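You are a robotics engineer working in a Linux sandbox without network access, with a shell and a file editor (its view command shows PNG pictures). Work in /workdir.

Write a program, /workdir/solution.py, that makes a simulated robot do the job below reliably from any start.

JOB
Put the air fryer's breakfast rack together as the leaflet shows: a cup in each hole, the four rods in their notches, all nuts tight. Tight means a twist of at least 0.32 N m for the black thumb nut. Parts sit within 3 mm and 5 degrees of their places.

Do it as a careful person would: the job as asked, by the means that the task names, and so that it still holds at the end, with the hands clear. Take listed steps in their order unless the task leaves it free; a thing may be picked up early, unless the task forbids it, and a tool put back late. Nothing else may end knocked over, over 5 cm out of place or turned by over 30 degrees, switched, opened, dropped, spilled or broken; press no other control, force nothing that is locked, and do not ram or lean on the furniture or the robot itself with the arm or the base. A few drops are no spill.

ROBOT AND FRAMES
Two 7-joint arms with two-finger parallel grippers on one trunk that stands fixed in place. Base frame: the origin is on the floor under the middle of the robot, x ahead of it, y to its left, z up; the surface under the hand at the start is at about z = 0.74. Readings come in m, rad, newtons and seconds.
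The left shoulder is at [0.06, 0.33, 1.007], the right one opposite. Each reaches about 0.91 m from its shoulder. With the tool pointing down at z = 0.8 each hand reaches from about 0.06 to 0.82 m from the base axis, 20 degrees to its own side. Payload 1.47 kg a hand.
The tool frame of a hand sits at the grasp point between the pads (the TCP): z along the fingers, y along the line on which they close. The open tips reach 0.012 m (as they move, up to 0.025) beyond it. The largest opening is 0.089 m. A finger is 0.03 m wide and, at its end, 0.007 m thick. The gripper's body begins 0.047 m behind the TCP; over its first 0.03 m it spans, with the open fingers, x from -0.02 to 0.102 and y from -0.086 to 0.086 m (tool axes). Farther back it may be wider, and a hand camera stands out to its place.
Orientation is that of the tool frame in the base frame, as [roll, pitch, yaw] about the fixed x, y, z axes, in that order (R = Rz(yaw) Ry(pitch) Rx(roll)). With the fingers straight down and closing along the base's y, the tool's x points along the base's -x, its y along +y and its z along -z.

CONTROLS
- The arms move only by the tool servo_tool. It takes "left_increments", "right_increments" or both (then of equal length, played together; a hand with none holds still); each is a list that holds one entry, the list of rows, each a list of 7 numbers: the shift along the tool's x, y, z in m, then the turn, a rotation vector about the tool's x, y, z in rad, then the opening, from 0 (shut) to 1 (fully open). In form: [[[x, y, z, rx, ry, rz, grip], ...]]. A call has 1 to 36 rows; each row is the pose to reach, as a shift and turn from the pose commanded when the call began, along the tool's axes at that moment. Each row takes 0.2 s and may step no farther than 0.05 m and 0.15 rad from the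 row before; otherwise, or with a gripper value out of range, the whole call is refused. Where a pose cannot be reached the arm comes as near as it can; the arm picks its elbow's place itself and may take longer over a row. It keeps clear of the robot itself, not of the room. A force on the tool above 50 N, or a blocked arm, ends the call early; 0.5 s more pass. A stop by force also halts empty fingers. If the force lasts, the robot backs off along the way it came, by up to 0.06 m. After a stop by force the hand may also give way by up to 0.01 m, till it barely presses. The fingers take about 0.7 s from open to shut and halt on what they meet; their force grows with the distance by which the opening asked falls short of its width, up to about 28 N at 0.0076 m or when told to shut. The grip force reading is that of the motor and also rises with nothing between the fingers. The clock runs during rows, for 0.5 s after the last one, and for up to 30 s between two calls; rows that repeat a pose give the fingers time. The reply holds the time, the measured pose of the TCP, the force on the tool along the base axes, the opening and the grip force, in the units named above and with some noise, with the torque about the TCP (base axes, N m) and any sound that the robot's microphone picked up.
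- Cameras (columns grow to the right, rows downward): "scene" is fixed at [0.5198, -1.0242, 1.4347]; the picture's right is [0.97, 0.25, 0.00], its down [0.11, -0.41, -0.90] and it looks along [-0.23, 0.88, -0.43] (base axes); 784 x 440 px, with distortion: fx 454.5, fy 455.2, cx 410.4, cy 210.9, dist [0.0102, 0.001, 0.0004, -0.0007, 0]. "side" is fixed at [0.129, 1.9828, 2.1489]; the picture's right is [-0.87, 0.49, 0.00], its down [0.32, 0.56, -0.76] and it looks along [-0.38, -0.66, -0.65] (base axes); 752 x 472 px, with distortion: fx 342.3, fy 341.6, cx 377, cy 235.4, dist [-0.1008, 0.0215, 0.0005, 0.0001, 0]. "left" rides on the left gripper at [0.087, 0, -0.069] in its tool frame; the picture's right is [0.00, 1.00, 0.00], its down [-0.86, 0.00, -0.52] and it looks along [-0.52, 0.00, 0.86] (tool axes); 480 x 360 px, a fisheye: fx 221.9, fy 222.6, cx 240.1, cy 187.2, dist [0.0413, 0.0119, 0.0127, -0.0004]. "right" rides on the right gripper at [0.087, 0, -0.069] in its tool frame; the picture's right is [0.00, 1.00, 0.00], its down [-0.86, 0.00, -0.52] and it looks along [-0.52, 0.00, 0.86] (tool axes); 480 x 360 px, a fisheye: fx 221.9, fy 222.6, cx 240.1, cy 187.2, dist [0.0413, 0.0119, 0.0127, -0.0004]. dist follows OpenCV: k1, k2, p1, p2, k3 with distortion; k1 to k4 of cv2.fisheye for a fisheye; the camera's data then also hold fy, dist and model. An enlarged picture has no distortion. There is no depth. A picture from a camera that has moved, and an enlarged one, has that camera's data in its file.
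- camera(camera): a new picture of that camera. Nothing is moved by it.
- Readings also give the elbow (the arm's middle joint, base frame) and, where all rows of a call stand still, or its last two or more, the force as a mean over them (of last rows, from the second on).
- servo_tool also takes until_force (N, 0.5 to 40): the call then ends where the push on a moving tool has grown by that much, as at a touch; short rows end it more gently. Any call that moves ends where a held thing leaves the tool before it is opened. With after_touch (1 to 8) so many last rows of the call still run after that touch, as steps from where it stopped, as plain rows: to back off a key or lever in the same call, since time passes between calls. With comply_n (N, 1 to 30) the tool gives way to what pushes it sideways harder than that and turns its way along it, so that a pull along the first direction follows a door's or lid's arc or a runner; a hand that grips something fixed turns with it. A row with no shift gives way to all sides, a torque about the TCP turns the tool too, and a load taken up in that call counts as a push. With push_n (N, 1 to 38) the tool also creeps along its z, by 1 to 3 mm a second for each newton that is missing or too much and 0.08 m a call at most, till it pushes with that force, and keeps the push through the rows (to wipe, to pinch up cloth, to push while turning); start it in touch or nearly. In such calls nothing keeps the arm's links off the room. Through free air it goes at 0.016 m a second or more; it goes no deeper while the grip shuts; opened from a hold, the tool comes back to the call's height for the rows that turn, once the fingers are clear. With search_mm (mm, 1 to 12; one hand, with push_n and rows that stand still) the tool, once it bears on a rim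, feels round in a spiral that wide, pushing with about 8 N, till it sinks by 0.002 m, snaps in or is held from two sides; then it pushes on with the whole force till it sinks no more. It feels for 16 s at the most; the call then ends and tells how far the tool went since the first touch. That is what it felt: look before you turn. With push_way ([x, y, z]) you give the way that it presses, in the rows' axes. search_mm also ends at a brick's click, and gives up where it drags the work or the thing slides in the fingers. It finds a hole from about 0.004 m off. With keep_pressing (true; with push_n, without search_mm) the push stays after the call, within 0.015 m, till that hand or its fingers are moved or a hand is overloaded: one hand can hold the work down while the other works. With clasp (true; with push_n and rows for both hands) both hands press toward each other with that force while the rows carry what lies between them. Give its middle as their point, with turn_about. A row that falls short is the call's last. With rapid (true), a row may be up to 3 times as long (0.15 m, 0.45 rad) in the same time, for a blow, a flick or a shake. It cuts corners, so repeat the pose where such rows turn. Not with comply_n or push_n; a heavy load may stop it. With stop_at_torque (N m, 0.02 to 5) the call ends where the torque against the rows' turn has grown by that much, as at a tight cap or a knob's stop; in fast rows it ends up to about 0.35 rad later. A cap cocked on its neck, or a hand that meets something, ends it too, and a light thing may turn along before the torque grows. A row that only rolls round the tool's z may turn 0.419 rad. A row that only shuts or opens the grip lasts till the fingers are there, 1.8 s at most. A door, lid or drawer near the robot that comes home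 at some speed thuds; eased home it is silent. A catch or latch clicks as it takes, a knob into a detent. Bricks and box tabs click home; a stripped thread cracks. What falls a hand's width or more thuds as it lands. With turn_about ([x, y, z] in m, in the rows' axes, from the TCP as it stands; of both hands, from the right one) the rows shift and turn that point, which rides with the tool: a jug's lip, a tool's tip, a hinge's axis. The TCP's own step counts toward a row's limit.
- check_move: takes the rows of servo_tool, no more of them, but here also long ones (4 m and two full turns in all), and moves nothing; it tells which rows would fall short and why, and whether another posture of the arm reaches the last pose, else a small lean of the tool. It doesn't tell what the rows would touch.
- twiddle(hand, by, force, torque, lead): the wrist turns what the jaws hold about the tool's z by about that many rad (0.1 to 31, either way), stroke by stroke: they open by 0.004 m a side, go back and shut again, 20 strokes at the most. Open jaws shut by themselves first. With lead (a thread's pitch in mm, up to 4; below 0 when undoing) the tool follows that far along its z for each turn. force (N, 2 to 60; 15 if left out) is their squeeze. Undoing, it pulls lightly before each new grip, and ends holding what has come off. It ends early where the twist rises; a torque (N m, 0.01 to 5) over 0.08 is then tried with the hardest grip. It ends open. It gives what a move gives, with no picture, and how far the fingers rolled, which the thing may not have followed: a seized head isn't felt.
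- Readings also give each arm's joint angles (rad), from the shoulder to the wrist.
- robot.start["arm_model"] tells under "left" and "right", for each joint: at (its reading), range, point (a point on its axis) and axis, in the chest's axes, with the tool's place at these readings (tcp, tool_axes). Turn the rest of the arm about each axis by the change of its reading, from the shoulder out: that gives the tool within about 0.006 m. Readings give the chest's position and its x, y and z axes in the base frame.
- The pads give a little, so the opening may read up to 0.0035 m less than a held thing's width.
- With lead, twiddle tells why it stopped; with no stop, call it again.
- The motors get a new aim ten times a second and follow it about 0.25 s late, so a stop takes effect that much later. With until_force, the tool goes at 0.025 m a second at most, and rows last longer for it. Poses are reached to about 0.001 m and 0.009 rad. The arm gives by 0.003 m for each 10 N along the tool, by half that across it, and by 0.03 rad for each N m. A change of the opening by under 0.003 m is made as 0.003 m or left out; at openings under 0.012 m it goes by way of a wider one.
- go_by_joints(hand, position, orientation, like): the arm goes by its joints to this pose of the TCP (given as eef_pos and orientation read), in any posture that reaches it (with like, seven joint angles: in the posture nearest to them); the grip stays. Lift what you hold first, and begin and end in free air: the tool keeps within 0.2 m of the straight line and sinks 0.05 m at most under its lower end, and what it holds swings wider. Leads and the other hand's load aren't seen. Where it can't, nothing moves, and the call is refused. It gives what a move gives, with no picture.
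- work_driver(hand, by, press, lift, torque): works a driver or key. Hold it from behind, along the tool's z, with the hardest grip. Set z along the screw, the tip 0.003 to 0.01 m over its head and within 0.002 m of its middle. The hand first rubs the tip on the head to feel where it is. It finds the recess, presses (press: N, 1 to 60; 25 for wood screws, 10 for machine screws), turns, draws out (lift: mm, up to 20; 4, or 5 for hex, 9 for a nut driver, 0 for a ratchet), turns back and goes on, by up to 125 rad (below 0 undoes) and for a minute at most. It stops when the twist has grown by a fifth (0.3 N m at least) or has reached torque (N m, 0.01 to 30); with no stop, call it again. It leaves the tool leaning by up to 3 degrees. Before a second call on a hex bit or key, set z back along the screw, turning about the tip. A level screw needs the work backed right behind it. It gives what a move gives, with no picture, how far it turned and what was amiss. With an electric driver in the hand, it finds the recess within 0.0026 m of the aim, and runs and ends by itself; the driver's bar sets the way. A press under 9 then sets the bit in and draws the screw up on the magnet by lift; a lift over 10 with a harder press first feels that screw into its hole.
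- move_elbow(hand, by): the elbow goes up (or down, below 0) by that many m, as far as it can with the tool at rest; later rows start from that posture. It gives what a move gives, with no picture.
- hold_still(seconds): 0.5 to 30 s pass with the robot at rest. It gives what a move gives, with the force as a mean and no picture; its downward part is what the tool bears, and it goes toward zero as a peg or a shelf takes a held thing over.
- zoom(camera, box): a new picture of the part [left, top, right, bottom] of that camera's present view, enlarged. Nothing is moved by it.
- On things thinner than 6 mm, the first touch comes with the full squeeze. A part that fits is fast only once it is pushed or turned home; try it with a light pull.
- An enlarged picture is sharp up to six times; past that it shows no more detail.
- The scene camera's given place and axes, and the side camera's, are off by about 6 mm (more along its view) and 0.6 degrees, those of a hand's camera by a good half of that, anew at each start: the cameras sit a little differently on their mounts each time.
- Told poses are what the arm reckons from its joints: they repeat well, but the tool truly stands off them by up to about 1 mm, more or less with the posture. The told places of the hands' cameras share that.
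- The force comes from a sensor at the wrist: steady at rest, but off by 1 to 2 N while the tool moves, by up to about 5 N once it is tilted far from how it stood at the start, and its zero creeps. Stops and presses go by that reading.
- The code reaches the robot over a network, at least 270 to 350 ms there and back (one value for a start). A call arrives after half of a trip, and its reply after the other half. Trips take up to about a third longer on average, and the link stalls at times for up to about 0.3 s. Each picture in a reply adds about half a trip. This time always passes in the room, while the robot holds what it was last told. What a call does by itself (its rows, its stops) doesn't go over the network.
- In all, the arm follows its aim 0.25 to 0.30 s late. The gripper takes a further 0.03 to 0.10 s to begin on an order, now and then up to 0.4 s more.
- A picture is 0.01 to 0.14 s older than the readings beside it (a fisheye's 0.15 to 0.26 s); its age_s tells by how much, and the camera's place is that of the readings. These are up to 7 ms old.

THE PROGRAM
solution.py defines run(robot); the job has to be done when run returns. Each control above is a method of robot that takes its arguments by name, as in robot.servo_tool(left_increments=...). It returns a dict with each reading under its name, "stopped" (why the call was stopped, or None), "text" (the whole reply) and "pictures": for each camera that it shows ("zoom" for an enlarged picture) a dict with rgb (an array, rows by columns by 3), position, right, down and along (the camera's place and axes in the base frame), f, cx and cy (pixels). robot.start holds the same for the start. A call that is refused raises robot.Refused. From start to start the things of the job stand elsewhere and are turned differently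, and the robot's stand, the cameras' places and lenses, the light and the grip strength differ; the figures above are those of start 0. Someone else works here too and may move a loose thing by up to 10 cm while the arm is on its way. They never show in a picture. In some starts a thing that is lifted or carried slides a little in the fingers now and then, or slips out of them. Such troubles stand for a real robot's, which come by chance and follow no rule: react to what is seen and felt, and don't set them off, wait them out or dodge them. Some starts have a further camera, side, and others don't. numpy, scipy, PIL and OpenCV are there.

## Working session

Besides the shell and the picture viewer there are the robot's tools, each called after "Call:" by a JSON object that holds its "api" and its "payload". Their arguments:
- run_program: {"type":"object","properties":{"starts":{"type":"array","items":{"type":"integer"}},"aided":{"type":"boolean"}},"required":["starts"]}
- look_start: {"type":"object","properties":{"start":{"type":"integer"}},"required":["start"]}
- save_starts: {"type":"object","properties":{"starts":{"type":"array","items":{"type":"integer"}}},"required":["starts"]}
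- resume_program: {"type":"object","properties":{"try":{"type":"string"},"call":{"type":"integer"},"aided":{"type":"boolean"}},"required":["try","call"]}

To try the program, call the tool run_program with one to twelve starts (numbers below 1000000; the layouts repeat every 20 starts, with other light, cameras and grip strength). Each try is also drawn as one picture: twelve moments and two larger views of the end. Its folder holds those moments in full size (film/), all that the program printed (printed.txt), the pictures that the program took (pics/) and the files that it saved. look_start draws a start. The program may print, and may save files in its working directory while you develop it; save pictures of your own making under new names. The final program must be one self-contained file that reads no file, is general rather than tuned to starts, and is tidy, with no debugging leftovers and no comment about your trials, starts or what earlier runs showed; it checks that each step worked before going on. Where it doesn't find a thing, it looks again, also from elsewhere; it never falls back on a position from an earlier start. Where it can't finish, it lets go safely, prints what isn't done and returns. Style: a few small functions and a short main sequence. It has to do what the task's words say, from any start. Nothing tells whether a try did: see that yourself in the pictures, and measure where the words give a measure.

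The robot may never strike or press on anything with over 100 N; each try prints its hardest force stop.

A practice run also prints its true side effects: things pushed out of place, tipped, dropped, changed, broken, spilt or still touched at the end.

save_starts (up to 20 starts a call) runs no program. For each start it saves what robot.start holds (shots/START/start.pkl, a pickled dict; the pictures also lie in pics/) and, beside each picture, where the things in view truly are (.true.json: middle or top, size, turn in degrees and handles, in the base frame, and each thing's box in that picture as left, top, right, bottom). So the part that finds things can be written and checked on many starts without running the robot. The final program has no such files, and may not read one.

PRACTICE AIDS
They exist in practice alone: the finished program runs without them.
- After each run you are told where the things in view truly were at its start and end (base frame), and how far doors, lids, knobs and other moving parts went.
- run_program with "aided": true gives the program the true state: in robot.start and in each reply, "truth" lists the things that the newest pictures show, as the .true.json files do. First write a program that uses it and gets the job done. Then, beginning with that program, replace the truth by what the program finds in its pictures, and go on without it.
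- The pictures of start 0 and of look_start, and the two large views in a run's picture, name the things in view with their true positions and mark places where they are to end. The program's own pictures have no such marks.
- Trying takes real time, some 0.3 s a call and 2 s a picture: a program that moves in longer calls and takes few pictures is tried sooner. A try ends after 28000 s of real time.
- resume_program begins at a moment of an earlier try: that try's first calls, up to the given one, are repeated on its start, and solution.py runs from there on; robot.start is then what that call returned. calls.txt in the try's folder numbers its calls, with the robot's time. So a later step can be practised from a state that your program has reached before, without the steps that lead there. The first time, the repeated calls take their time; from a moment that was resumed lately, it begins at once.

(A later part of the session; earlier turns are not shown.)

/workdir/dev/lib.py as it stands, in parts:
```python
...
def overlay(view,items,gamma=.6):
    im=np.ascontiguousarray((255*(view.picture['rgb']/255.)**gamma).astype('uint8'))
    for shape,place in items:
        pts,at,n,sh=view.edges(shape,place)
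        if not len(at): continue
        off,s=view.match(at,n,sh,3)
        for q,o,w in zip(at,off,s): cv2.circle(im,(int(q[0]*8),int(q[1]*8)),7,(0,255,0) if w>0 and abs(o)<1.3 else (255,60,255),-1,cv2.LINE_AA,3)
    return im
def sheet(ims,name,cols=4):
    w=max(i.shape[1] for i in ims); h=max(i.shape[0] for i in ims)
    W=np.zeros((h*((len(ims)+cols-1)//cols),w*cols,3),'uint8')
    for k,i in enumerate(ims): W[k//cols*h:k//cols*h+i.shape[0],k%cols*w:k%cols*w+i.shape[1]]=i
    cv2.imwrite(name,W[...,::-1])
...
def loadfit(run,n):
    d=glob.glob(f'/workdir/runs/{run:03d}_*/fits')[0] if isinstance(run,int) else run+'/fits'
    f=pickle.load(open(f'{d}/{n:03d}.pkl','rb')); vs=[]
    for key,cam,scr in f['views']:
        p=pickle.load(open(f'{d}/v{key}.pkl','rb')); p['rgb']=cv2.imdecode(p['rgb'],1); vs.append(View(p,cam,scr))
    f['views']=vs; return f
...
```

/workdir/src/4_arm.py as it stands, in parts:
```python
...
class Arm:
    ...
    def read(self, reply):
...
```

Call:
{"api": "run_program", "payload": {"starts": [20,21,22,23,24,25,26,27]}}

```text
start 20: the program ran to its end; ended at 1913 s after 1417 calls; force stops 0; side effects: none; picture: runs/035_start20/film.png
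truly, at the start (base frame, m): rack base middle [0.475, 0.138, 0.79], turned 177.0 degrees; cup plate middle [0.55, 0.415, 0.766], turned -90.0 degrees; egg cup middle [0.433, 0.519, 0.759], turned -143.0 degrees; egg cup middle [0.425, 0.415, 0.759], turned -90.0 degrees; egg cup middle [0.425, 0.339, 0.759], turned -90.0 degrees; egg cup middle [0.351, 0.491, 0.759], turned -90.0 degrees; egg cup middle [0.351, 0.415, 0.759], turned -90.0 degrees; egg cup middle [0.351, 0.339, 0.759], turned -90.0 degrees; side frame middle [0.613, -0.11, 0.775], turned -90.0 degrees; keeper bar middle [0.531, -0.11, 0.756], turned -90.0 degrees; side frame middle [0.573, -0.11, 0.775], turned -90.0 degrees; keeper bar middle [0.493, -0.11, 0.756], turned -90.0 degrees; sausage rod middle [0.453, -0.155, 0.758], turned 0.0 degrees; sausage rod middle [0.415, -0.155, 0.758], turned 0.0 degrees; sausage rod middle [0.377, -0.155, 0.758], turned 0.0 degrees; sausage rod middle [0.339, -0.155, 0.758], turned 0.0 degrees
truly, at the end (base frame, m): rack base middle [0.412, 0.091, 0.79], turned -180.0 degrees; cup plate middle [0.412, 0.09, 0.769], turned 0.0 degrees; egg cup middle [0.466, 0.058, 0.759], turned -36.0 degrees; egg cup middle [0.411, 0.122, 0.759], turned 166.0 degrees; egg cup middle [0.412, 0.056, 0.759], turned 179.0 degrees; egg cup middle [0.466, 0.123, 0.759], turned 72.0 degrees; egg cup middle [0.357, 0.122, 0.759], turned -106.0 degrees; egg cup middle [0.359, 0.058, 0.759], turned -9.0 degrees; side frame middle [0.667, -0.126, 0.754], turned -96.0 degrees; keeper bar middle [0.531, -0.11, 0.756], turned -90.0 degrees; side frame middle [0.505, 0.092, 0.792], turned -90.0 degrees; keeper bar middle [0.493, -0.11, 0.756], turned -90.0 degrees; sausage rod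 middle [0.452, -0.155, 0.758], turned 0.0 degrees; sausage rod middle [0.414, -0.155, 0.758], turned 0.0 degrees; sausage rod middle [0.376, -0.155, 0.758], turned 0.0 degrees; sausage rod middle [0.338, -0.155, 0.758], turned 0.0 degrees
step 0 call 56 Attempt 1: dropped cup plate
step 1 call 118 Attempt 1: the fingers met something on the way to the egg cup
step 6 call 286 Attempt 1: dropped egg cup
step 8 call 391 Attempt 1: dropped side frame
step 8 call 666 Attempt 2: no loose side frame is to be seen
step 8 call 929 Attempt 3: no loose side frame is to be seen
step 8 call 1183 Attempt 4: no loose side frame is to be seen
step 8 call 1413 Attempt 5: no loose side frame is to be seen
Not done: side frame, sausage rod, sausage rod, sausage rod, sausage rod, keeper bar, keeper bar, thumb nut, thumb nut, thumb nut, thumb nut, tightening the nuts
real 1322

start 21: the program ran to its end; ended at 2064 s after 1351 calls; force stops 0; side effects: none; picture: runs/035_start21/film.png
truly, at the start (base frame, m): rack base middle [0.551, 0.073, 0.79], turned 106.0 degrees; cup plate middle [0.615, 0.369, 0.766], turned -90.0 degrees; egg cup middle [0.49, 0.445, 0.759], turned -90.0 degrees; egg cup middle [0.49, 0.369, 0.759], turned -90.0 degrees; egg cup middle [0.49, 0.293, 0.759], turned -90.0 degrees; egg cup middle [0.416, 0.445, 0.759], turned -90.0 degrees; egg cup middle [0.416, 0.369, 0.759], turned -90.0 degrees; egg cup middle [0.416, 0.293, 0.759], turned -90.0 degrees; side frame middle [0.663, -0.16, 0.775], turned -90.0 degrees; keeper bar middle [0.581, -0.16, 0.756], turned -90.0 degrees; side frame middle [0.623, -0.16, 0.775], turned -90.0 degrees; keeper bar middle [0.543, -0.16, 0.756], turned -90.0 degrees; sausage rod middle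 [0.503, -0.205, 0.758], turned 0.0 degrees; sausage rod middle [0.465, -0.205, 0.758], turned 0.0 degrees; sausage rod middle [0.427, -0.205, 0.758], turned 0.0 degrees; sausage rod middle [0.389, -0.205, 0.758], turned 0.0 degrees
truly, at the end (base frame, m): rack base middle [0.469, 0.041, 0.79], turned -180.0 degrees; cup plate middle [0.469, 0.04, 0.769], turned 0.0 degrees; egg cup middle [0.468, 0.072, 0.759], turned 176.0 degrees; egg cup middle [0.522, 0.074, 0.759], turned 82.0 degrees; egg cup middle [0.416, 0.073, 0.759], turned -170.0 degrees; egg cup middle [0.468, 0.009, 0.759], turned 164.0 degrees; egg cup middle [0.522, 0.009, 0.759], turned 84.0 degrees; egg cup middle [0.416, 0.009, 0.759], turned -169.0 degrees; side frame middle [0.561, 0.042, 0.792], turned -90.0 degrees; keeper bar middle [0.376, 0.042, 0.827], turned -90.0 degrees; side frame middle [0.377, 0.041, 0.792], turned -90.0 degrees; keeper bar middle [0.561, 0.042, 0.827], turned -90.0 degrees; sausage rod middle [0.468, 0.0, 0.814], turned -90.0 degrees; sausage rod middle [0.469, 0.028, 0.814], turned -90.0 degrees; sausage rod middle [0.468, 0.055, 0.814], turned -90.0 degrees; sausage rod middle [0.469, 0.082, 0.814], turned -90.0 degrees
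step 0 call 56 Attempt 1: dropped cup plate
step 2 call 153 Attempt 1: dropped egg cup
step 3 call 200 Attempt 1: dropped egg cup
step 5 call 282 Attempt 1: dropped egg cup
step 6 call 359 Attempt 1: dropped egg cup
step 7 call 435 Attempt 1: dropped side frame
step 8 call 517 Attempt 1: dropped side frame
step 11 call 650 Attempt 1: dropped sausage rod
step 12 call 695 Attempt 1: dropped sausage rod
step 13 call 802 Attempt 1: the fingers met something on the way to the keeper bar
step 13 call 854 Attempt 2: the fingers met something on the way to the keeper bar
step 13 call 902 Attempt 3: dropped keeper bar
step 15 call 1027 Attempt 1: dropped thumb nut
step 15 call 1049 Attempt 2: the fingers missed the thumb nut
step 15 call 1071 Attempt 3: the fingers missed the thumb nut
step 17 call 1184 Attempt 1: dropped thumb nut
step 18 call 1265 Attempt 1: dropped thumb nut
real 1387

start 22: the program ran to its end; ended at 1270 s after 799 calls; force stops 0; side effects: none; picture: runs/035_start22/film.png
truly, at the start (base frame, m): rack base middle [0.394, 0.074, 0.79], turned 74.0 degrees; cup plate middle [0.501, 0.36, 0.766], turned -90.0 degrees; egg cup middle [0.376, 0.436, 0.759], turned -90.0 degrees; egg cup middle [0.376, 0.36, 0.759], turned -90.0 degrees; egg cup middle [0.376, 0.284, 0.759], turned -90.0 degrees; egg cup middle [0.302, 0.436, 0.759], turned -90.0 degrees; egg cup middle [0.302, 0.36, 0.759], turned -90.0 degrees; egg cup middle [0.302, 0.284, 0.759], turned -90.0 degrees; side frame middle [0.563, -0.16, 0.775], turned -90.0 degrees; keeper bar middle [0.481, -0.16, 0.756], turned -90.0 degrees; side frame middle [0.523, -0.16, 0.775], turned -90.0 degrees; keeper bar middle [0.443, -0.16, 0.756], turned -90.0 degrees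; sausage rod middle [0.403, -0.205, 0.758], turned 0.0 degrees; sausage rod middle [0.365, -0.205, 0.758], turned 0.0 degrees; sausage rod middle [0.327, -0.205, 0.758], turned 0.0 degrees; sausage rod middle [0.289, -0.205, 0.758], turned 0.0 degrees
truly, at the end (base frame, m): rack base middle [0.366, 0.04, 0.79], turned 0.0 degrees; cup plate middle [0.366, 0.039, 0.769], turned -180.0 degrees; egg cup middle [0.366, 0.008, 0.759], turned 126.0 degrees; egg cup middle [0.366, 0.07, 0.759], turned 136.0 degrees; egg cup middle [0.42, 0.007, 0.759], turned 99.0 degrees; egg cup middle [0.314, 0.006, 0.759], turned -125.0 degrees; egg cup middle [0.311, 0.07, 0.759], turned -108.0 degrees; egg cup middle [0.419, 0.072, 0.759], turned 102.0 degrees; side frame middle [0.459, 0.041, 0.792], turned -90.0 degrees; keeper bar middle [0.459, 0.041, 0.827], turned -90.0 degrees; side frame middle [0.274, 0.04, 0.792], turned -90.0 degrees; keeper bar middle [0.275, 0.04, 0.827], turned -89.0 degrees; sausage rod middle [0.367, 0.082, 0.814], turned -90.0 degrees; sausage rod middle [0.366, 0.055, 0.814], turned -90.0 degrees; sausage rod middle [0.366, 0.028, 0.814], turned -90.0 degrees; sausage rod middle [0.366, 0.0, 0.814], turned -90.0 degrees
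step 0 call 56 Attempt 1: dropped cup plate
step 2 call 153 Attempt 1: dropped egg cup
step 4 call 229 Attempt 1: dropped egg cup
step 8 call 369 Attempt 1: dropped side frame
step 13 call 528 Attempt 1: dropped keeper bar
step 15 call 607 Attempt 1: dropped thumb nut
step 18 call 712 Attempt 1: the fingers met something on the way to the thumb nut
step 18 call 737 Attempt 2: dropped thumb nut
real 865

start 23: the program ran to its end; ended at 1254 s after 854 calls; force stops 0; side effects: none; picture: runs/035_start23/film.png
truly, at the start (base frame, m): rack base middle [0.41, 0.17, 0.79], turned -177.0 degrees; cup plate middle [0.5, 0.465, 0.766], turned -90.0 degrees; egg cup middle [0.37, 0.549, 0.759], turned 61.0 degrees; egg cup middle [0.375, 0.465, 0.759], turned -90.0 degrees; egg cup middle [0.375, 0.389, 0.759], turned -90.0 degrees; egg cup middle [0.301, 0.541, 0.759], turned -90.0 degrees; egg cup middle [0.301, 0.465, 0.759], turned -90.0 degrees; egg cup middle [0.301, 0.389, 0.759], turned -90.0 degrees; side frame middle [0.563, -0.06, 0.775], turned -90.0 degrees; keeper bar middle [0.481, -0.06, 0.756], turned -90.0 degrees; side frame middle [0.523, -0.06, 0.775], turned -90.0 degrees; keeper bar middle [0.443, -0.06, 0.756], turned -90.0 degrees; sausage rod middle [0.402, -0.105, 0.758], turned 0.0 degrees; sausage rod middle [0.364, -0.105, 0.758], turned 0.0 degrees; sausage rod middle [0.326, -0.105, 0.758], turned 0.0 degrees; sausage rod middle [0.288, -0.105, 0.758], turned 0.0 degrees
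truly, at the end (base frame, m): rack base middle [0.366, 0.139, 0.79], turned 180.0 degrees; cup plate middle [0.366, 0.138, 0.769], turned 180.0 degrees; egg cup middle [0.366, 0.171, 0.759], turned -90.0 degrees; egg cup middle [0.366, 0.106, 0.759], turned 156.0 degrees; egg cup middle [0.419, 0.106, 0.759], turned 78.0 degrees; egg cup middle [0.313, 0.171, 0.759], turned -120.0 degrees; egg cup middle [0.419, 0.171, 0.759], turned 60.0 degrees; egg cup middle [0.313, 0.107, 0.759], turned -172.0 degrees; side frame middle [0.459, 0.138, 0.792], turned -90.0 degrees; keeper bar middle [0.481, -0.062, 0.756], turned -91.0 degrees; side frame middle [0.274, 0.139, 0.792], turned 89.0 degrees; keeper bar middle [0.461, -0.049, 0.756], turned -90.0 degrees; sausage rod middle [0.366, 0.098, 0.814], turned -90.0 degrees; sausage rod middle [0.366, 0.125, 0.814], turned 90.0 degrees; sausage rod middle [0.367, 0.153, 0.814], turned -90.0 degrees; sausage rod middle [0.367, 0.18, 0.814], turned 90.0 degrees
step 6 call 253 Attempt 1: dropped egg cup
step 7 call 327 Attempt 1: dropped side frame
step 7 call 367 Attempt 2: the side frame wasn't in the fingers as it should be
step 10 call 628 Attempt 1: dropped sausage rod
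step 11 call 673 Attempt 1: dropped sausage rod
step 12 call 720 Attempt 1: dropped sausage rod
step 13 call 766 Attempt 1: dropped keeper bar
step 13 call 778 Attempt 2: the fingers met something on the way to the keeper bar
step 13 call 802 Attempt 3: the fingers met something on the way to the keeper bar
step 13 call 826 Attempt 4: the fingers met something on the way to the keeper bar
step 13 call 850 Attempt 5: the fingers met something on the way to the keeper bar
Not done: keeper bar, keeper bar, thumb nut, thumb nut, thumb nut, thumb nut, tightening the nuts
real 912

start 24: the program ran to its end; ended at 1739 s after 1296 calls; force stops 0; side effects: none; picture: runs/035_start24/film.png
truly, at the start (base frame, m): rack base middle [0.443, 0.088, 0.79], turned -154.0 degrees; cup plate middle [0.5, 0.365, 0.766], turned -90.0 degrees; egg cup middle [0.375, 0.441, 0.759], turned -90.0 degrees; egg cup middle [0.375, 0.365, 0.759], turned -90.0 degrees; egg cup middle [0.375, 0.289, 0.759], turned -90.0 degrees; egg cup middle [0.301, 0.441, 0.759], turned -90.0 degrees; egg cup middle [0.301, 0.365, 0.759], turned -90.0 degrees; egg cup middle [0.301, 0.289, 0.759], turned -90.0 degrees; side frame middle [0.563, -0.16, 0.775], turned -90.0 degrees; keeper bar middle [0.481, -0.16, 0.756], turned -90.0 degrees; side frame middle [0.523, -0.16, 0.775], turned -90.0 degrees; keeper bar middle [0.443, -0.16, 0.756], turned -90.0 degrees; sausage rod middle [0.403, -0.205, 0.758], turned 0.0 degrees; sausage rod middle [0.365, -0.205, 0.758], turned 0.0 degrees; sausage rod middle [0.327, -0.205, 0.758], turned 0.0 degrees; sausage rod middle [0.289, -0.205, 0.758], turned 0.0 degrees
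truly, at the end (base frame, m): rack base middle [0.364, 0.041, 0.79], turned 180.0 degrees; cup plate middle [0.363, 0.04, 0.769], turned 180.0 degrees; egg cup middle [0.363, 0.073, 0.759], turned 161.0 degrees; egg cup middle [0.363, 0.006, 0.759], turned 173.0 degrees; egg cup middle [0.416, 0.007, 0.759], turned 98.0 degrees; egg cup middle [0.416, 0.072, 0.759], turned 64.0 degrees; egg cup middle [0.31, 0.073, 0.759], turned -99.0 degrees; egg cup middle [0.311, 0.008, 0.759], turned -91.0 degrees; side frame middle [0.272, 0.041, 0.792], turned 90.0 degrees; keeper bar middle [0.479, -0.16, 0.756], turned -90.0 degrees; side frame middle [0.456, 0.041, 0.792], turned -90.0 degrees; keeper bar middle [0.441, -0.16, 0.756], turned -90.0 degrees; sausage rod middle [0.42, -0.203, 0.75], turned 1.0 degrees; sausage rod middle [0.364, 0.0, 0.814], turned -90.0 degrees; sausage rod middle [0.364, 0.028, 0.814], turned -90.0 degrees; sausage rod middle [0.376, 0.045, 0.787], turned -95.0 degrees
step 0 call 56 Attempt 1: dropped cup plate
step 7 call 304 Attempt 1: dropped side frame
step 8 call 353 Attempt 1: dropped side frame
step 8 call 633 Attempt 2: no loose side frame is to be seen
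step 8 call 883 Attempt 3: no loose side frame is to be seen
step 9 call 984 Attempt 1: dropped sausage rod
step 9 call 996 Attempt 2: the fingers met something on the way to the sausage rod
step 10 call 1068 Attempt 1: dropped sausage rod
step 11 call 1130 Attempt 1: dropped sausage rod
step 11 call 1142 Attempt 2: the fingers met something on the way to the sausage rod
step 11 call 1176 Attempt 3: the fingers met something on the way to the sausage rod
step 11 call 1248 Attempt 4: the fingers met something on the way to the sausage rod
step 11 call 1292 Attempt 5: stopped in row 1 (right hand): the held thing left the tool; the commanded pose is now the measured one
Not done: sausage rod, sausage rod, keeper bar, keeper bar, thumb nut, thumb nut, thumb nut, thumb nut, tightening the nuts
real 1206

start 25: the program ran to its end; ended at 602 s after 410 calls; force stops 0; side effects: none; picture: runs/035_start25/film.png
truly, at the start (base frame, m): rack base middle [0.396, 0.132, 0.79], turned -55.0 degrees; cup plate middle [0.5, 0.415, 0.766], turned -90.0 degrees; egg cup middle [0.388, 0.502, 0.759], turned -91.0 degrees; egg cup middle [0.375, 0.415, 0.759], turned -90.0 degrees; egg cup middle [0.375, 0.339, 0.759], turned -90.0 degrees; egg cup middle [0.301, 0.491, 0.759], turned -90.0 degrees; egg cup middle [0.301, 0.415, 0.759], turned -90.0 degrees; egg cup middle [0.301, 0.339, 0.759], turned -90.0 degrees; side frame middle [0.563, -0.11, 0.775], turned -90.0 degrees; keeper bar middle [0.481, -0.11, 0.756], turned -90.0 degrees; side frame middle [0.523, -0.11, 0.775], turned -90.0 degrees; keeper bar middle [0.443, -0.11, 0.756], turned -90.0 degrees; sausage rod middle [0.402, -0.155, 0.758], turned 0.0 degrees; sausage rod middle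 [0.364, -0.155, 0.758], turned 0.0 degrees; sausage rod middle [0.326, -0.155, 0.758], turned 0.0 degrees; sausage rod middle [0.288, -0.155, 0.758], turned 0.0 degrees
truly, at the end (base frame, m): rack base middle [0.366, 0.091, 0.79], turned 0.0 degrees; cup plate middle [0.366, 0.09, 0.769], turned 180.0 degrees; egg cup middle [0.366, 0.12, 0.759], turned 105.0 degrees; egg cup middle [0.419, 0.122, 0.759], turned 74.0 degrees; egg cup middle [0.313, 0.122, 0.759], turned -92.0 degrees; egg cup middle [0.366, 0.057, 0.759], turned 151.0 degrees; egg cup middle [0.419, 0.057, 0.759], turned 71.0 degrees; egg cup middle [0.313, 0.058, 0.759], turned -126.0 degrees; side frame middle [0.563, -0.11, 0.775], turned -90.0 degrees; keeper bar middle [0.481, -0.11, 0.756], turned -90.0 degrees; side frame middle [0.538, -0.13, 0.775], turned -97.0 degrees; keeper bar middle [0.443, -0.11, 0.756], turned -90.0 degrees; sausage rod middle [0.402, -0.155, 0.758], turned 0.0 degrees; sausage rod middle [0.364, -0.155, 0.758], turned 0.0 degrees; sausage rod middle [0.326, -0.155, 0.758], turned 0.0 degrees; sausage rod middle [0.288, -0.155, 0.758], turned 0.0 degrees
step 2 call 145 Attempt 1: the egg cup wasn't in the fingers as it should be
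step 6 call 283 Attempt 1: dropped egg cup
step 7 call 331 Attempt 1: dropped side frame
step 7 call 343 Attempt 2: the fingers met something on the way to the side frame
step 7 call 364 Attempt 3: the fingers met something on the way to the side frame
step 7 call 385 Attempt 4: the fingers met something on the way to the side frame
step 7 call 406 Attempt 5: the fingers met something on the way to the side frame
Not done: side frame, side frame, sausage rod, sausage rod, sausage rod, sausage rod, keeper bar, keeper bar, thumb nut, thumb nut, thumb nut, thumb nut, tightening the nuts
real 395

start 26: the program ran to its end; ended at 2336 s after 1463 calls; force stops 0; side effects: none; picture: runs/035_start26/film.png
truly, at the start (base frame, m): rack base middle [0.546, 0.166, 0.79], turned -101.0 degrees; cup plate middle [0.55, 0.465, 0.766], turned -90.0 degrees; egg cup middle [0.425, 0.541, 0.759], turned -90.0 degrees; egg cup middle [0.425, 0.465, 0.759], turned -90.0 degrees; egg cup middle [0.425, 0.389, 0.759], turned -90.0 degrees; egg cup middle [0.351, 0.541, 0.759], turned -90.0 degrees; egg cup middle [0.351, 0.465, 0.759], turned -90.0 degrees; egg cup middle [0.351, 0.389, 0.759], turned -90.0 degrees; side frame middle [0.613, -0.06, 0.775], turned -90.0 degrees; keeper bar middle [0.531, -0.06, 0.756], turned -90.0 degrees; side frame middle [0.573, -0.06, 0.775], turned -90.0 degrees; keeper bar middle [0.493, -0.06, 0.756], turned -90.0 degrees; sausage rod middle [0.452, -0.105, 0.758], turned 0.0 degrees; sausage rod middle [0.414, -0.105, 0.758], turned 0.0 degrees; sausage rod middle [0.376, -0.105, 0.758], turned 0.0 degrees; sausage rod middle [0.338, -0.105, 0.758], turned 0.0 degrees
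truly, at the end (base frame, m): rack base middle [0.414, 0.141, 0.79], turned 180.0 degrees; cup plate middle [0.413, 0.14, 0.769], turned 0.0 degrees; egg cup middle [0.413, 0.107, 0.759], turned -135.0 degrees; egg cup middle [0.413, 0.171, 0.759], turned 161.0 degrees; egg cup middle [0.36, 0.172, 0.759], turned -108.0 degrees; egg cup middle [0.359, 0.109, 0.759], turned -114.0 degrees; egg cup middle [0.467, 0.107, 0.759], turned 65.0 degrees; egg cup middle [0.466, 0.172, 0.759], turned 77.0 degrees; side frame middle [0.322, 0.142, 0.792], turned -90.0 degrees; keeper bar middle [0.507, 0.141, 0.827], turned -90.0 degrees; side frame middle [0.506, 0.141, 0.792], turned -90.0 degrees; keeper bar middle [0.322, 0.142, 0.827], turned -90.0 degrees; sausage rod middle [0.414, 0.183, 0.814], turned -90.0 degrees; sausage rod middle [0.413, 0.156, 0.814], turned -90.0 degrees; sausage rod middle [0.414, 0.129, 0.814], turned -90.0 degrees; sausage rod middle [0.414, 0.101, 0.814], turned -90.0 degrees
step 0 call 56 Attempt 1: dropped cup plate
step 0 call 72 Attempt 2: stopped in row 3 (left hand): the held thing left the tool; the commanded pose is now the measured one
step 0 call 104 Attempt 3: the cup plate didn't go home
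step 1 call 157 Attempt 1: dropped egg cup
step 4 call 271 Attempt 1: the egg cup wasn't in the fingers as it should be
step 7 call 379 Attempt 1: dropped side frame
step 14 call 652 Attempt 1: dropped keeper bar
step 16 call 734 Attempt 1: dropped thumb nut
step 17 call 807 Attempt 1: dropped thumb nut
step 17 call 829 Attempt 2: the fingers missed the thumb nut
step 18 call 890 Attempt 1: dropped thumb nut
step 18 call 951 Attempt 2: the thumb nut isn't on its seat
step 18 call 1115 Attempt 3: no loose thumb nut is to be seen
step 18 call 1293 Attempt 4: no loose thumb nut is to be seen
step 18 call 1459 Attempt 5: no loose thumb nut is to be seen
Not done: thumb nut, tightening the nuts
real 1709

start 27: the program ran to its end; ended at 806 s after 486 calls; force stops 0; side effects: none; picture: runs/035_start27/film.png
truly, at the start (base frame, m): rack base middle [0.507, 0.011, 0.79], turned 18.0 degrees; cup plate middle [0.547, 0.31, 0.766], turned -93.0 degrees; egg cup middle [0.426, 0.392, 0.759], turned -93.0 degrees; egg cup middle [0.422, 0.316, 0.759], turned -93.0 degrees; egg cup middle [0.418, 0.241, 0.759], turned -93.0 degrees; egg cup middle [0.352, 0.396, 0.759], turned -93.0 degrees; egg cup middle [0.348, 0.32, 0.759], turned -93.0 degrees; egg cup middle [0.344, 0.244, 0.759], turned -93.0 degrees; side frame middle [0.613, -0.21, 0.775], turned -90.0 degrees; keeper bar middle [0.531, -0.21, 0.756], turned -90.0 degrees; side frame middle [0.573, -0.21, 0.775], turned -90.0 degrees; keeper bar middle [0.493, -0.21, 0.756], turned -90.0 degrees; sausage rod middle [0.453, -0.255, 0.758], turned 0.0 degrees; sausage rod middle [0.415, -0.255, 0.758], turned 0.0 degrees; sausage rod middle [0.377, -0.255, 0.758], turned 0.0 degrees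; sausage rod middle [0.339, -0.255, 0.758], turned 0.0 degrees
truly, at the end (base frame, m): rack base middle [0.414, -0.007, 0.79], turned 0.0 degrees; cup plate middle [0.413, -0.008, 0.769], turned 180.0 degrees; egg cup middle [0.36, 0.025, 0.759], turned -103.0 degrees; egg cup middle [0.414, -0.041, 0.759], turned 179.0 degrees; egg cup middle [0.413, 0.024, 0.759], turned -164.0 degrees; egg cup middle [0.36, -0.04, 0.759], turned -106.0 degrees; egg cup middle [0.466, 0.025, 0.759], turned 89.0 degrees; egg cup middle [0.467, -0.04, 0.759], turned 105.0 degrees; side frame middle [0.322, -0.006, 0.792], turned -90.0 degrees; keeper bar middle [0.531, -0.21, 0.756], turned -90.0 degrees; side frame middle [0.506, -0.007, 0.792], turned -90.0 degrees; keeper bar middle [0.493, -0.21, 0.756], turned -90.0 degrees; sausage rod middle [0.445, -0.249, 0.758], turned -7.0 degrees; sausage rod middle [0.415, -0.255, 0.758], turned 0.0 degrees; sausage rod middle [0.377, -0.255, 0.758], turned 0.0 degrees; sausage rod middle [0.414, -0.047, 0.814], turned -90.0 degrees
step 1 call 112 Attempt 1: the egg cup wasn't in the fingers as it should be
step 3 call 187 Attempt 1: dropped egg cup
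step 7 call 326 Attempt 1: dropped side frame
step 9 call 406 Attempt 1: dropped sausage rod
step 10 call 446 Attempt 1: the fingers met something on the way to the sausage rod
step 10 call 455 Attempt 2: the fingers met something on the way to the sausage rod
step 10 call 464 Attempt 3: the fingers met something on the way to the sausage rod
step 10 call 473 Attempt 4: the fingers met something on the way to the sausage rod
step 10 call 482 Attempt 5: the fingers met something on the way to the sausage rod
Not done: sausage rod, sausage rod, sausage rod, keeper bar, keeper bar, thumb nut, thumb nut, thumb nut, thumb nut, tightening the nuts
real 539
```

```bash
cd /workdir && for s in 20 21 22 23 24 25 26 27; do echo "== $s"; grep -A12 INJECTED runs/035_start$s/log.txt | grep -E "candidates|examined|seen at" | grep -E "frame|rod|keeper" | awk 'NR<=14' | sed 's/candidates//; s/side frame/F/; s/sausage rod/R/; s/keeper bar/K/' | tr -d "()'" | sed 's/, /,/g; s/  */ /g' | cut -c1-190; done
```

```text
== 20
[396 641s f163] F [[0.728,0.033],78,T,0.34,[0.768,0.024],-101,T,0.31,[0.417,-0.126],82,,0.23,[0.756,0.029],79,T,0.23,[0.764,0.006],-104,T,0.22,[0.457,-0.129],91,,0.21,[0.792,0.018],77,,0.21]
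[400 648s f164] F seen at [ 454.57 -131.94 802.39] 90.5 0.41
[408 655s f166] F examined [ 467.7 -137.22 808.54] [ 8.8 5.2 89.3] 0.34
[417 666s f168] F examined [726.76 31.81 751.33] [-75.2 -1.7 77.8] 0.38
[427 679s f170] F examined [770.89 12.35 755.02] [ -96.8 -6.2 -104.8] 0.4
[432 688s f171] F seen at [ 611.45 -112.72 809.05] 90.6 0.21
[440 696s f173] F examined [ 620.14 -110.98 808.21] [ 4.7 -2.1 90.7] 0.27
[444 702s f174] F seen at [ 571.3 -112.66 806.97] 91.1 0.14
[452 709s f176] F examined [ 561.32 -105.87 812.33] [-13.9 5.9 92.5] 0.25
[456 716s f190] F [[0.364,-0.123],90,,0.21,[0.422,-0.136],82,,0.21,[0.39,-0.134],83,,0.2,[0.483,-0.093],89,T,0.2,[0.521,-0.098],-90,T,0.17,[0.538,-0.093],-89,T,0.17,[0.368,-0.136],91,,0.16]
== 21
[440 732s f203] F [[0.577,-0.182],108,T,0.6,[0.663,-0.159],90,,0.49,[0.803,0.008],79,T,0.31,[0.568,-0.156],108,T,0.28,[0.458,-0.188],97,,0.25,[0.782,0.01],80,T,0.24,[0.472,-0.176],93,,0.24]
[444 739s f204] F seen at [ 663.3 -160.38 805.4 ] 89.9 0.89
[523 846s f243] F [[0.595,-0.119],96,T,0.45,[0.779,0.023],81,T,0.4,[0.76,0.027],79,T,0.33,[0.791,0.023],80,T,0.33,[0.793,0.003],-99,T,0.28,[0.825,-0.001],-100,T,0.25,[0.826,0.019],-88,T,0.25
[532 857s f245] F examined [ 595.81 -117.97 758.96] [-90.1 -8.8 96.1] 0.92
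[550 888s f247] F examined [441.26 -58.37 980.36] [ -0.4 -0.2 -179.3] 0.86
[655 1042s f264] R [[0.438,-0.178],81,,0.53,[0.388,-0.205],90,,0.49,[0.589,-0.177],92,,0.31,[0.596,-0.323],0,,0.19,[0.362,-0.428],84,,0.0]
[659 1046s f265] R seen at [ 438.54 -177.2 757.04] 81.0 0.86
[700 1106s f275] R [[0.368,-0.199],92,,0.39,[0.367,-0.208],91,,0.36,[0.589,-0.178],93,,0.35,[0.31,-0.03],173,,0.23,[0.462,-0.324],0,,0.18,[0.575,-0.323],0,,0.15]
[704 1110s f276] R seen at [ 369.81 -208.88 750.81] 90.0 0.89
[907 1361s f344] K [[0.585,-0.182],66,,0.51,[0.624,-0.181],77,,0.47,[0.372,-0.221],-103,T,0.31,[0.389,-0.115],76,T,0.29,[0.446,-0.305],-12,T,0.28,[0.773,-0.03],6,,0.25,[0.814,-0.038],170,,0.
[911 1366s f345] K seen at [ 585.51 -183.81 759.84] 66.2 0.95
== 22
[374 608s f135] F [[0.555,-0.17],74,,0.32,[0.736,-0.027],90,T,0.31,[0.746,-0.004],-90,T,0.23,[0.368,-0.178],80,,0.23,[0.4,-0.181],83,,0.23,[0.43,-0.178],82,,0.21,[0.383,-0.179],93,,0.2]
[378 614s f136] F seen at [ 555.01 -170.88 804.7 ] 73.8 0.86
[533 842s f159] K [[0.478,-0.159],90,,0.59,[0.42,-0.172],86,,0.43,[0.22,-0.03],87,T,0.27]
[537 847s f160] K seen at [ 420.41 -173.15 753.35] 86.3 0.84
== 23
[332 526s f143] F [[0.559,-0.049],-88,T,0.51,[0.568,-0.061],90,,0.45,[0.708,0.104],88,T,0.34,[0.679,0.103],89,T,0.34,[0.746,0.102],-91,T,0.25,[0.401,-0.077],90,,0.22,[0.361,-0.083],98,,0.21]
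[341 541s f145] F examined [559.63 -48.58 757. ] [-89.5 5.8 -87.8] 0.81
[359 571s f147] F examined [439.39 -56.15 980.7 ] [ 2.3 0.4 178.2] 0.48
[633 956s f228] R [[0.371,-0.126],88,,0.47,[0.324,-0.103],89,,0.4,[0.282,-0.121],80,,0.32,[0.288,-0.107],88,,0.27,[0.281,-0.077],99,,0.27,[0.211,-0.246],93,,0.26,[0.211,-0.268],93,,0.19]
[637 960s f229] R seen at [ 372.01 -128.01 762.9 ] 88.1 0.93
[678 1020s f236] R [[0.318,-0.102],96,,0.39,[0.286,-0.102],89,,0.38,[0.383,-0.324],94,,0.0]
[682 1024s f237] R seen at [ 316.52 -100.62 757.85] 97.0 0.94
[725 1086s f245] R [[0.283,-0.082],106,,0.33,[0.462,-0.225],179,,0.14,[0.221,-0.308],86,,0.0,[0.391,-0.305],114,,0.0]
[729 1090s f246] R seen at [284.06 -85.95 757.65] 105.3 0.85
[771 1152s f255] K [[0.481,-0.062],88,,0.39,[0.669,0.109],88,,0.36,[0.46,-0.049],90,,0.35,[0.23,0.092],-91,T,0.31,[0.66,0.16],14,T,0.23]
[775 1156s f256] K seen at [460.97 -50.66 759.27] 89.9 0.98
[784 1169s f257] K seen at [445.03 -56.69 758.98] 89.9 0.3
[794 1179s f259] K examined [443.99 -52.47 752.78] [-0.3 -3.2 89.4] 0.31
[799 1184s f260] K seen at [481.84 -62.49 759.54] 89.1 0.93
== 24
[309 488s f125] F [[0.561,-0.159],90,,0.45,[0.516,-0.146],98,,0.4,[0.714,-0.073],97,T,0.36,[0.753,-0.069],-81,T,0.33,[0.693,-0.078],99,T,0.28,[0.336,-0.174],93,,0.24,[0.456,-0.156],91,T,0.23
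[313 493s f126] F seen at [ 516.96 -146.56 808.17] 97.6 0.75
[358 559s f142] F [[0.746,-0.056],-80,T,0.33,[0.709,-0.063],97,T,0.28,[0.396,-0.181],83,,0.25,[0.723,-0.004],24,,0.24,[0.665,-0.064],99,T,0.24,[0.774,-0.058],100,,0.22,[0.411,-0.181],93,,0.2
[367 571s f144] F examined [674.11 -67.1 755.92] [-106.7 -0.4 99.6] 0.52
[372 578s f145] F seen at [ 407.27 -181.74 805.88] 91.8 0.33
[380 586s f147] F examined [ 417.58 -185.44 809.4 ] [ 9.1 3.3 90.6] 0.27
[384 590s f148] F seen at [ 400.38 -181.2 801.97] 84.3 0.31
[392 598s f150] F examined [ 387. -184.95 807.41] [-12.5 -3.9 88.9] 0.37
[396 603s f151] F seen at [ 564.48 -160.79 803.39] 90.1 0.25
[404 611s f153] F examined [ 571.87 -155.83 802.84] [ 4.5 4. 88.6] 0.36
[408 616s f154] F seen at [ 521.69 -161.86 807.85] 88.6 0.17
[416 623s f156] F examined [ 508.48 -162.88 808.17] [-10.8 -0.9 90.1] 0.29
[989 1354s f369] R [[0.42,-0.2],91,,0.46,[0.366,-0.205],91,,0.38,[0.281,-0.221],81,,0.33,[0.328,-0.206],91,,0.33,[0.282,-0.185],100,,0.31,[0.289,-0.202],93,,0.3,[0.217,-0.304],91,,0.22]
[993 1358s f370] R seen at [ 421.39 -203.48 750.74] 91.0 0.9
== 25
[336 511s f126] F [[0.539,-0.129],83,,0.51,[0.563,-0.109],90,,0.51,[0.742,0.043],-94,T,0.42,[0.692,0.042],86,T,0.38,[0.727,0.049],85,T,0.33,[0.704,0.049],86,T,0.32,[0.707,0.029],-93,T,0.31]
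[340 517s f127] F seen at [ 539.23 -129.19 806.48] 82.5 0.92
[349 529s f128] F seen at [ 526.53 -114.18 808.04] 91.4 0.17
[357 536s f130] F examined [ 512.64 -115.54 811.95] [-10.1 -3.2 89.7] 0.24
[361 540s f131] F seen at [ 563.87 -109.46 805.98] 90.0 0.94
== 26
[384 642s f149] F [[0.543,-0.048],87,T,0.57,[0.613,-0.059],90,,0.52,[0.75,0.079],85,T,0.39,[0.797,0.073],-96,T,0.38,[0.73,0.082],83,T,0.33,[0.794,0.058],-96,T,0.28,[0.728,0.068],84,T,0.25]
[388 648s f150] F seen at [613.19 -60.37 806.26] 89.8 0.83
[657 1030s f211] K [[0.548,-0.049],86,,0.51,[0.765,0.092],82,,0.35,[0.395,-0.164],179,T,0.35,[0.324,-0.048],-90,T,0.31,[0.739,0.083],84,,0.3,[0.738,0.059],84,,0.3,[0.761,0.016],175,,0.3]
[661 1035s f212] K seen at [549.91 -51.06 760.08] 85.1 0.81
== 27
[331 545s f127] F [[0.798,-0.125],-90,T,0.34,[0.57,-0.229],95,,0.34,[0.613,-0.209],89,,0.33,[0.749,-0.126],90,T,0.31,[0.729,-0.134],92,T,0.23,[0.73,-0.121],88,T,0.23,[0.44,-0.235],97,,0.2]
[335 552s f128] F seen at [ 570.05 -231. 807.4 ] 95.2 0.82
[411 690s f139] R [[0.343,-0.251],91,,0.33,[0.331,-0.228],99,,0.31,[0.334,-0.27],81,,0.29]
[415 694s f140] R seen at [ 338.59 -254.49 756.88] 90.1 0.97
```

```bash
cd /workdir && cat > /tmp/t.py <<'EOF'
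exec(open('dev/lib.py').read())
ims=[]
for s,n in ((20,163),(24,142),(27,139),(22,135)):
    f=loadfit(f'runs/035_start{s}',n); v=f['views'][0]
    ims.append(cv2.resize((255*(v.picture['rgb']/255.)**.6).astype('uint8'),None,fx=1.33,fy=1.33))
f=loadfit('runs/035_start23',147)
ims+= [overlay(v,[(tipped_frame_edges if 0 else frame_edges,f['pose'])]) for v in f['views'][:2]]
sheet(ims,'/tmp/a.png',3)
EOF
python3 /tmp/t.py; grep -B14 -A3 "wasn't in the fingers" runs/035_start23/log.txt | grep -v jaws | cut -c1-200;  grep -B22 -A1 "isn't on its seat" runs/035_start26/log.txt | grep -v jaws | cut -c1-200
```

```text
[323 514s f131] gripped 0.003 25.2 [-0.3 -0.2  0.8] [-0.18 -0.26 -0.32  1.59 -2.   -4.5 ]
[327 521s f131] INJECTED side frame [ 0.02 -0.01  0.32  0.05 -0.14] 0.05
[327 521s f131] TROUBLE dropped side frame
[327 521s f131] === step t327 real 368
[332 526s f143] side frame candidates [([0.559, -0.049], -88, 'T', 0.51), ([0.568, -0.061], 90, '', 0.45), ([0.708, 0.104], 88, 'T', 0.34), ([0.679, 0.103], 89, 'T', 0.34), ([0.746, 0.102], -91, 'T', 
[341 541s f145] side frame examined [559.63 -48.58 757.  ] [-89.5   5.8 -87.8] 0.81
[346 551s f145] gripped 0.0392 25.7 [ 1.6 -0.5  2.7] [ 0.02  0.78  0.57  0.01 -0.39  5.54]
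[351 563s f145] offered [ 0.19  0.19  0.04 -0.22  0.54  0.39] 0.0385
[359 571s f147] side frame examined [439.39 -56.15 980.7 ] [  2.3   0.4 178.2] 0.48
[367 592s f147] TROUBLE the side frame wasn't in the fingers as it should be
[367 592s f147] === step t367 real 426
[373 601s f148] side frame seen at [522.21 -60.58 805.27] 91.7 0.23
[381 609s f150] side frame examined [512.35 -61.12 810.88] [ 4.6  0.  93.2] 0.26
[890 1400s f400] TROUBLE dropped thumb nut
[890 1400s f400] === step t890 real 1018
[895 1409s f408] thumb nut candidates [([0.515, -0.169], 0, '', 0.35), ([0.686, -0.426], 0, '', 0.2), ([0.613, -0.424], 0, '', 0.14), ([0.868, -0.178], 0, '', 0.13), ([0.532, -0.319], 0, '', 0.0), ([0
[898 1414s f409] thumb nut seen at [ 514.61 -170.26  755.01] 24.5 0.54
[906 1424s f435] thumb nut examined [ 516.43 -165.21  756.87] [ 101.7   89.9 -180. ] 0.7
[911 1439s f435] gripped 0.0243 22.2 [ 0.1 -0.4  0.4] [-0.2  -0.09  0.03 -3.59 -2.    0.99]
[916 1452s f435] stood 32.7 [-0.4 -1.3  1.7]
[922 1462s f443] thumb nut candidates [([0.402, -0.1], 0, '', 0.82), ([0.235, -0.287], 0, '', 0.25), ([0.257, 0.009], 0, '', 0.11), ([0.257, -0.028], 0, '', 0.11), ([0.333, -0.236], 0, '', 0.0), ([0.4
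[925 1466s f444] thumb nut seen at [ 402.66 -101.42  755.57] 30.7 0.76
[930 1475s f444] gripped 0.0243 27.5 [-0.1 -0.4  0.3] [ 0.03  0.01 -0.37  0.59  1.   -2.96]
[935 1481s f446] grip [ -0.28  -0.02  -0.26  -0.41  -4.15 -60.  ] 0.56 0.0243
[937 1481s f447] rack [ 0.36  0.72  0.05 -0.   -0.    0.21] 0.86
[940 1488s f447] over [-0.1  -0.05  0.54  1.07 -1.13 -0.87] [-0.1 -0.3  0.2]
[941 1490s f447] down 5 -3.4586 [ 0.1 -0.3  0.2] [ 0.04  0.03 -0.01]
[948 1498s f449] thumb nut seated [ 1.9   0.35 -0.32  0.05 -0.09 69.93] 0.45
[951 1501s f451] thumb nut seated [   1.15    0.33   -7.94    1.8    -5.37 -448.38] 0.73
[951 1501s f451] TROUBLE the thumb nut isn't on its seat
[951 1501s f451] === step t951 real 1087
```

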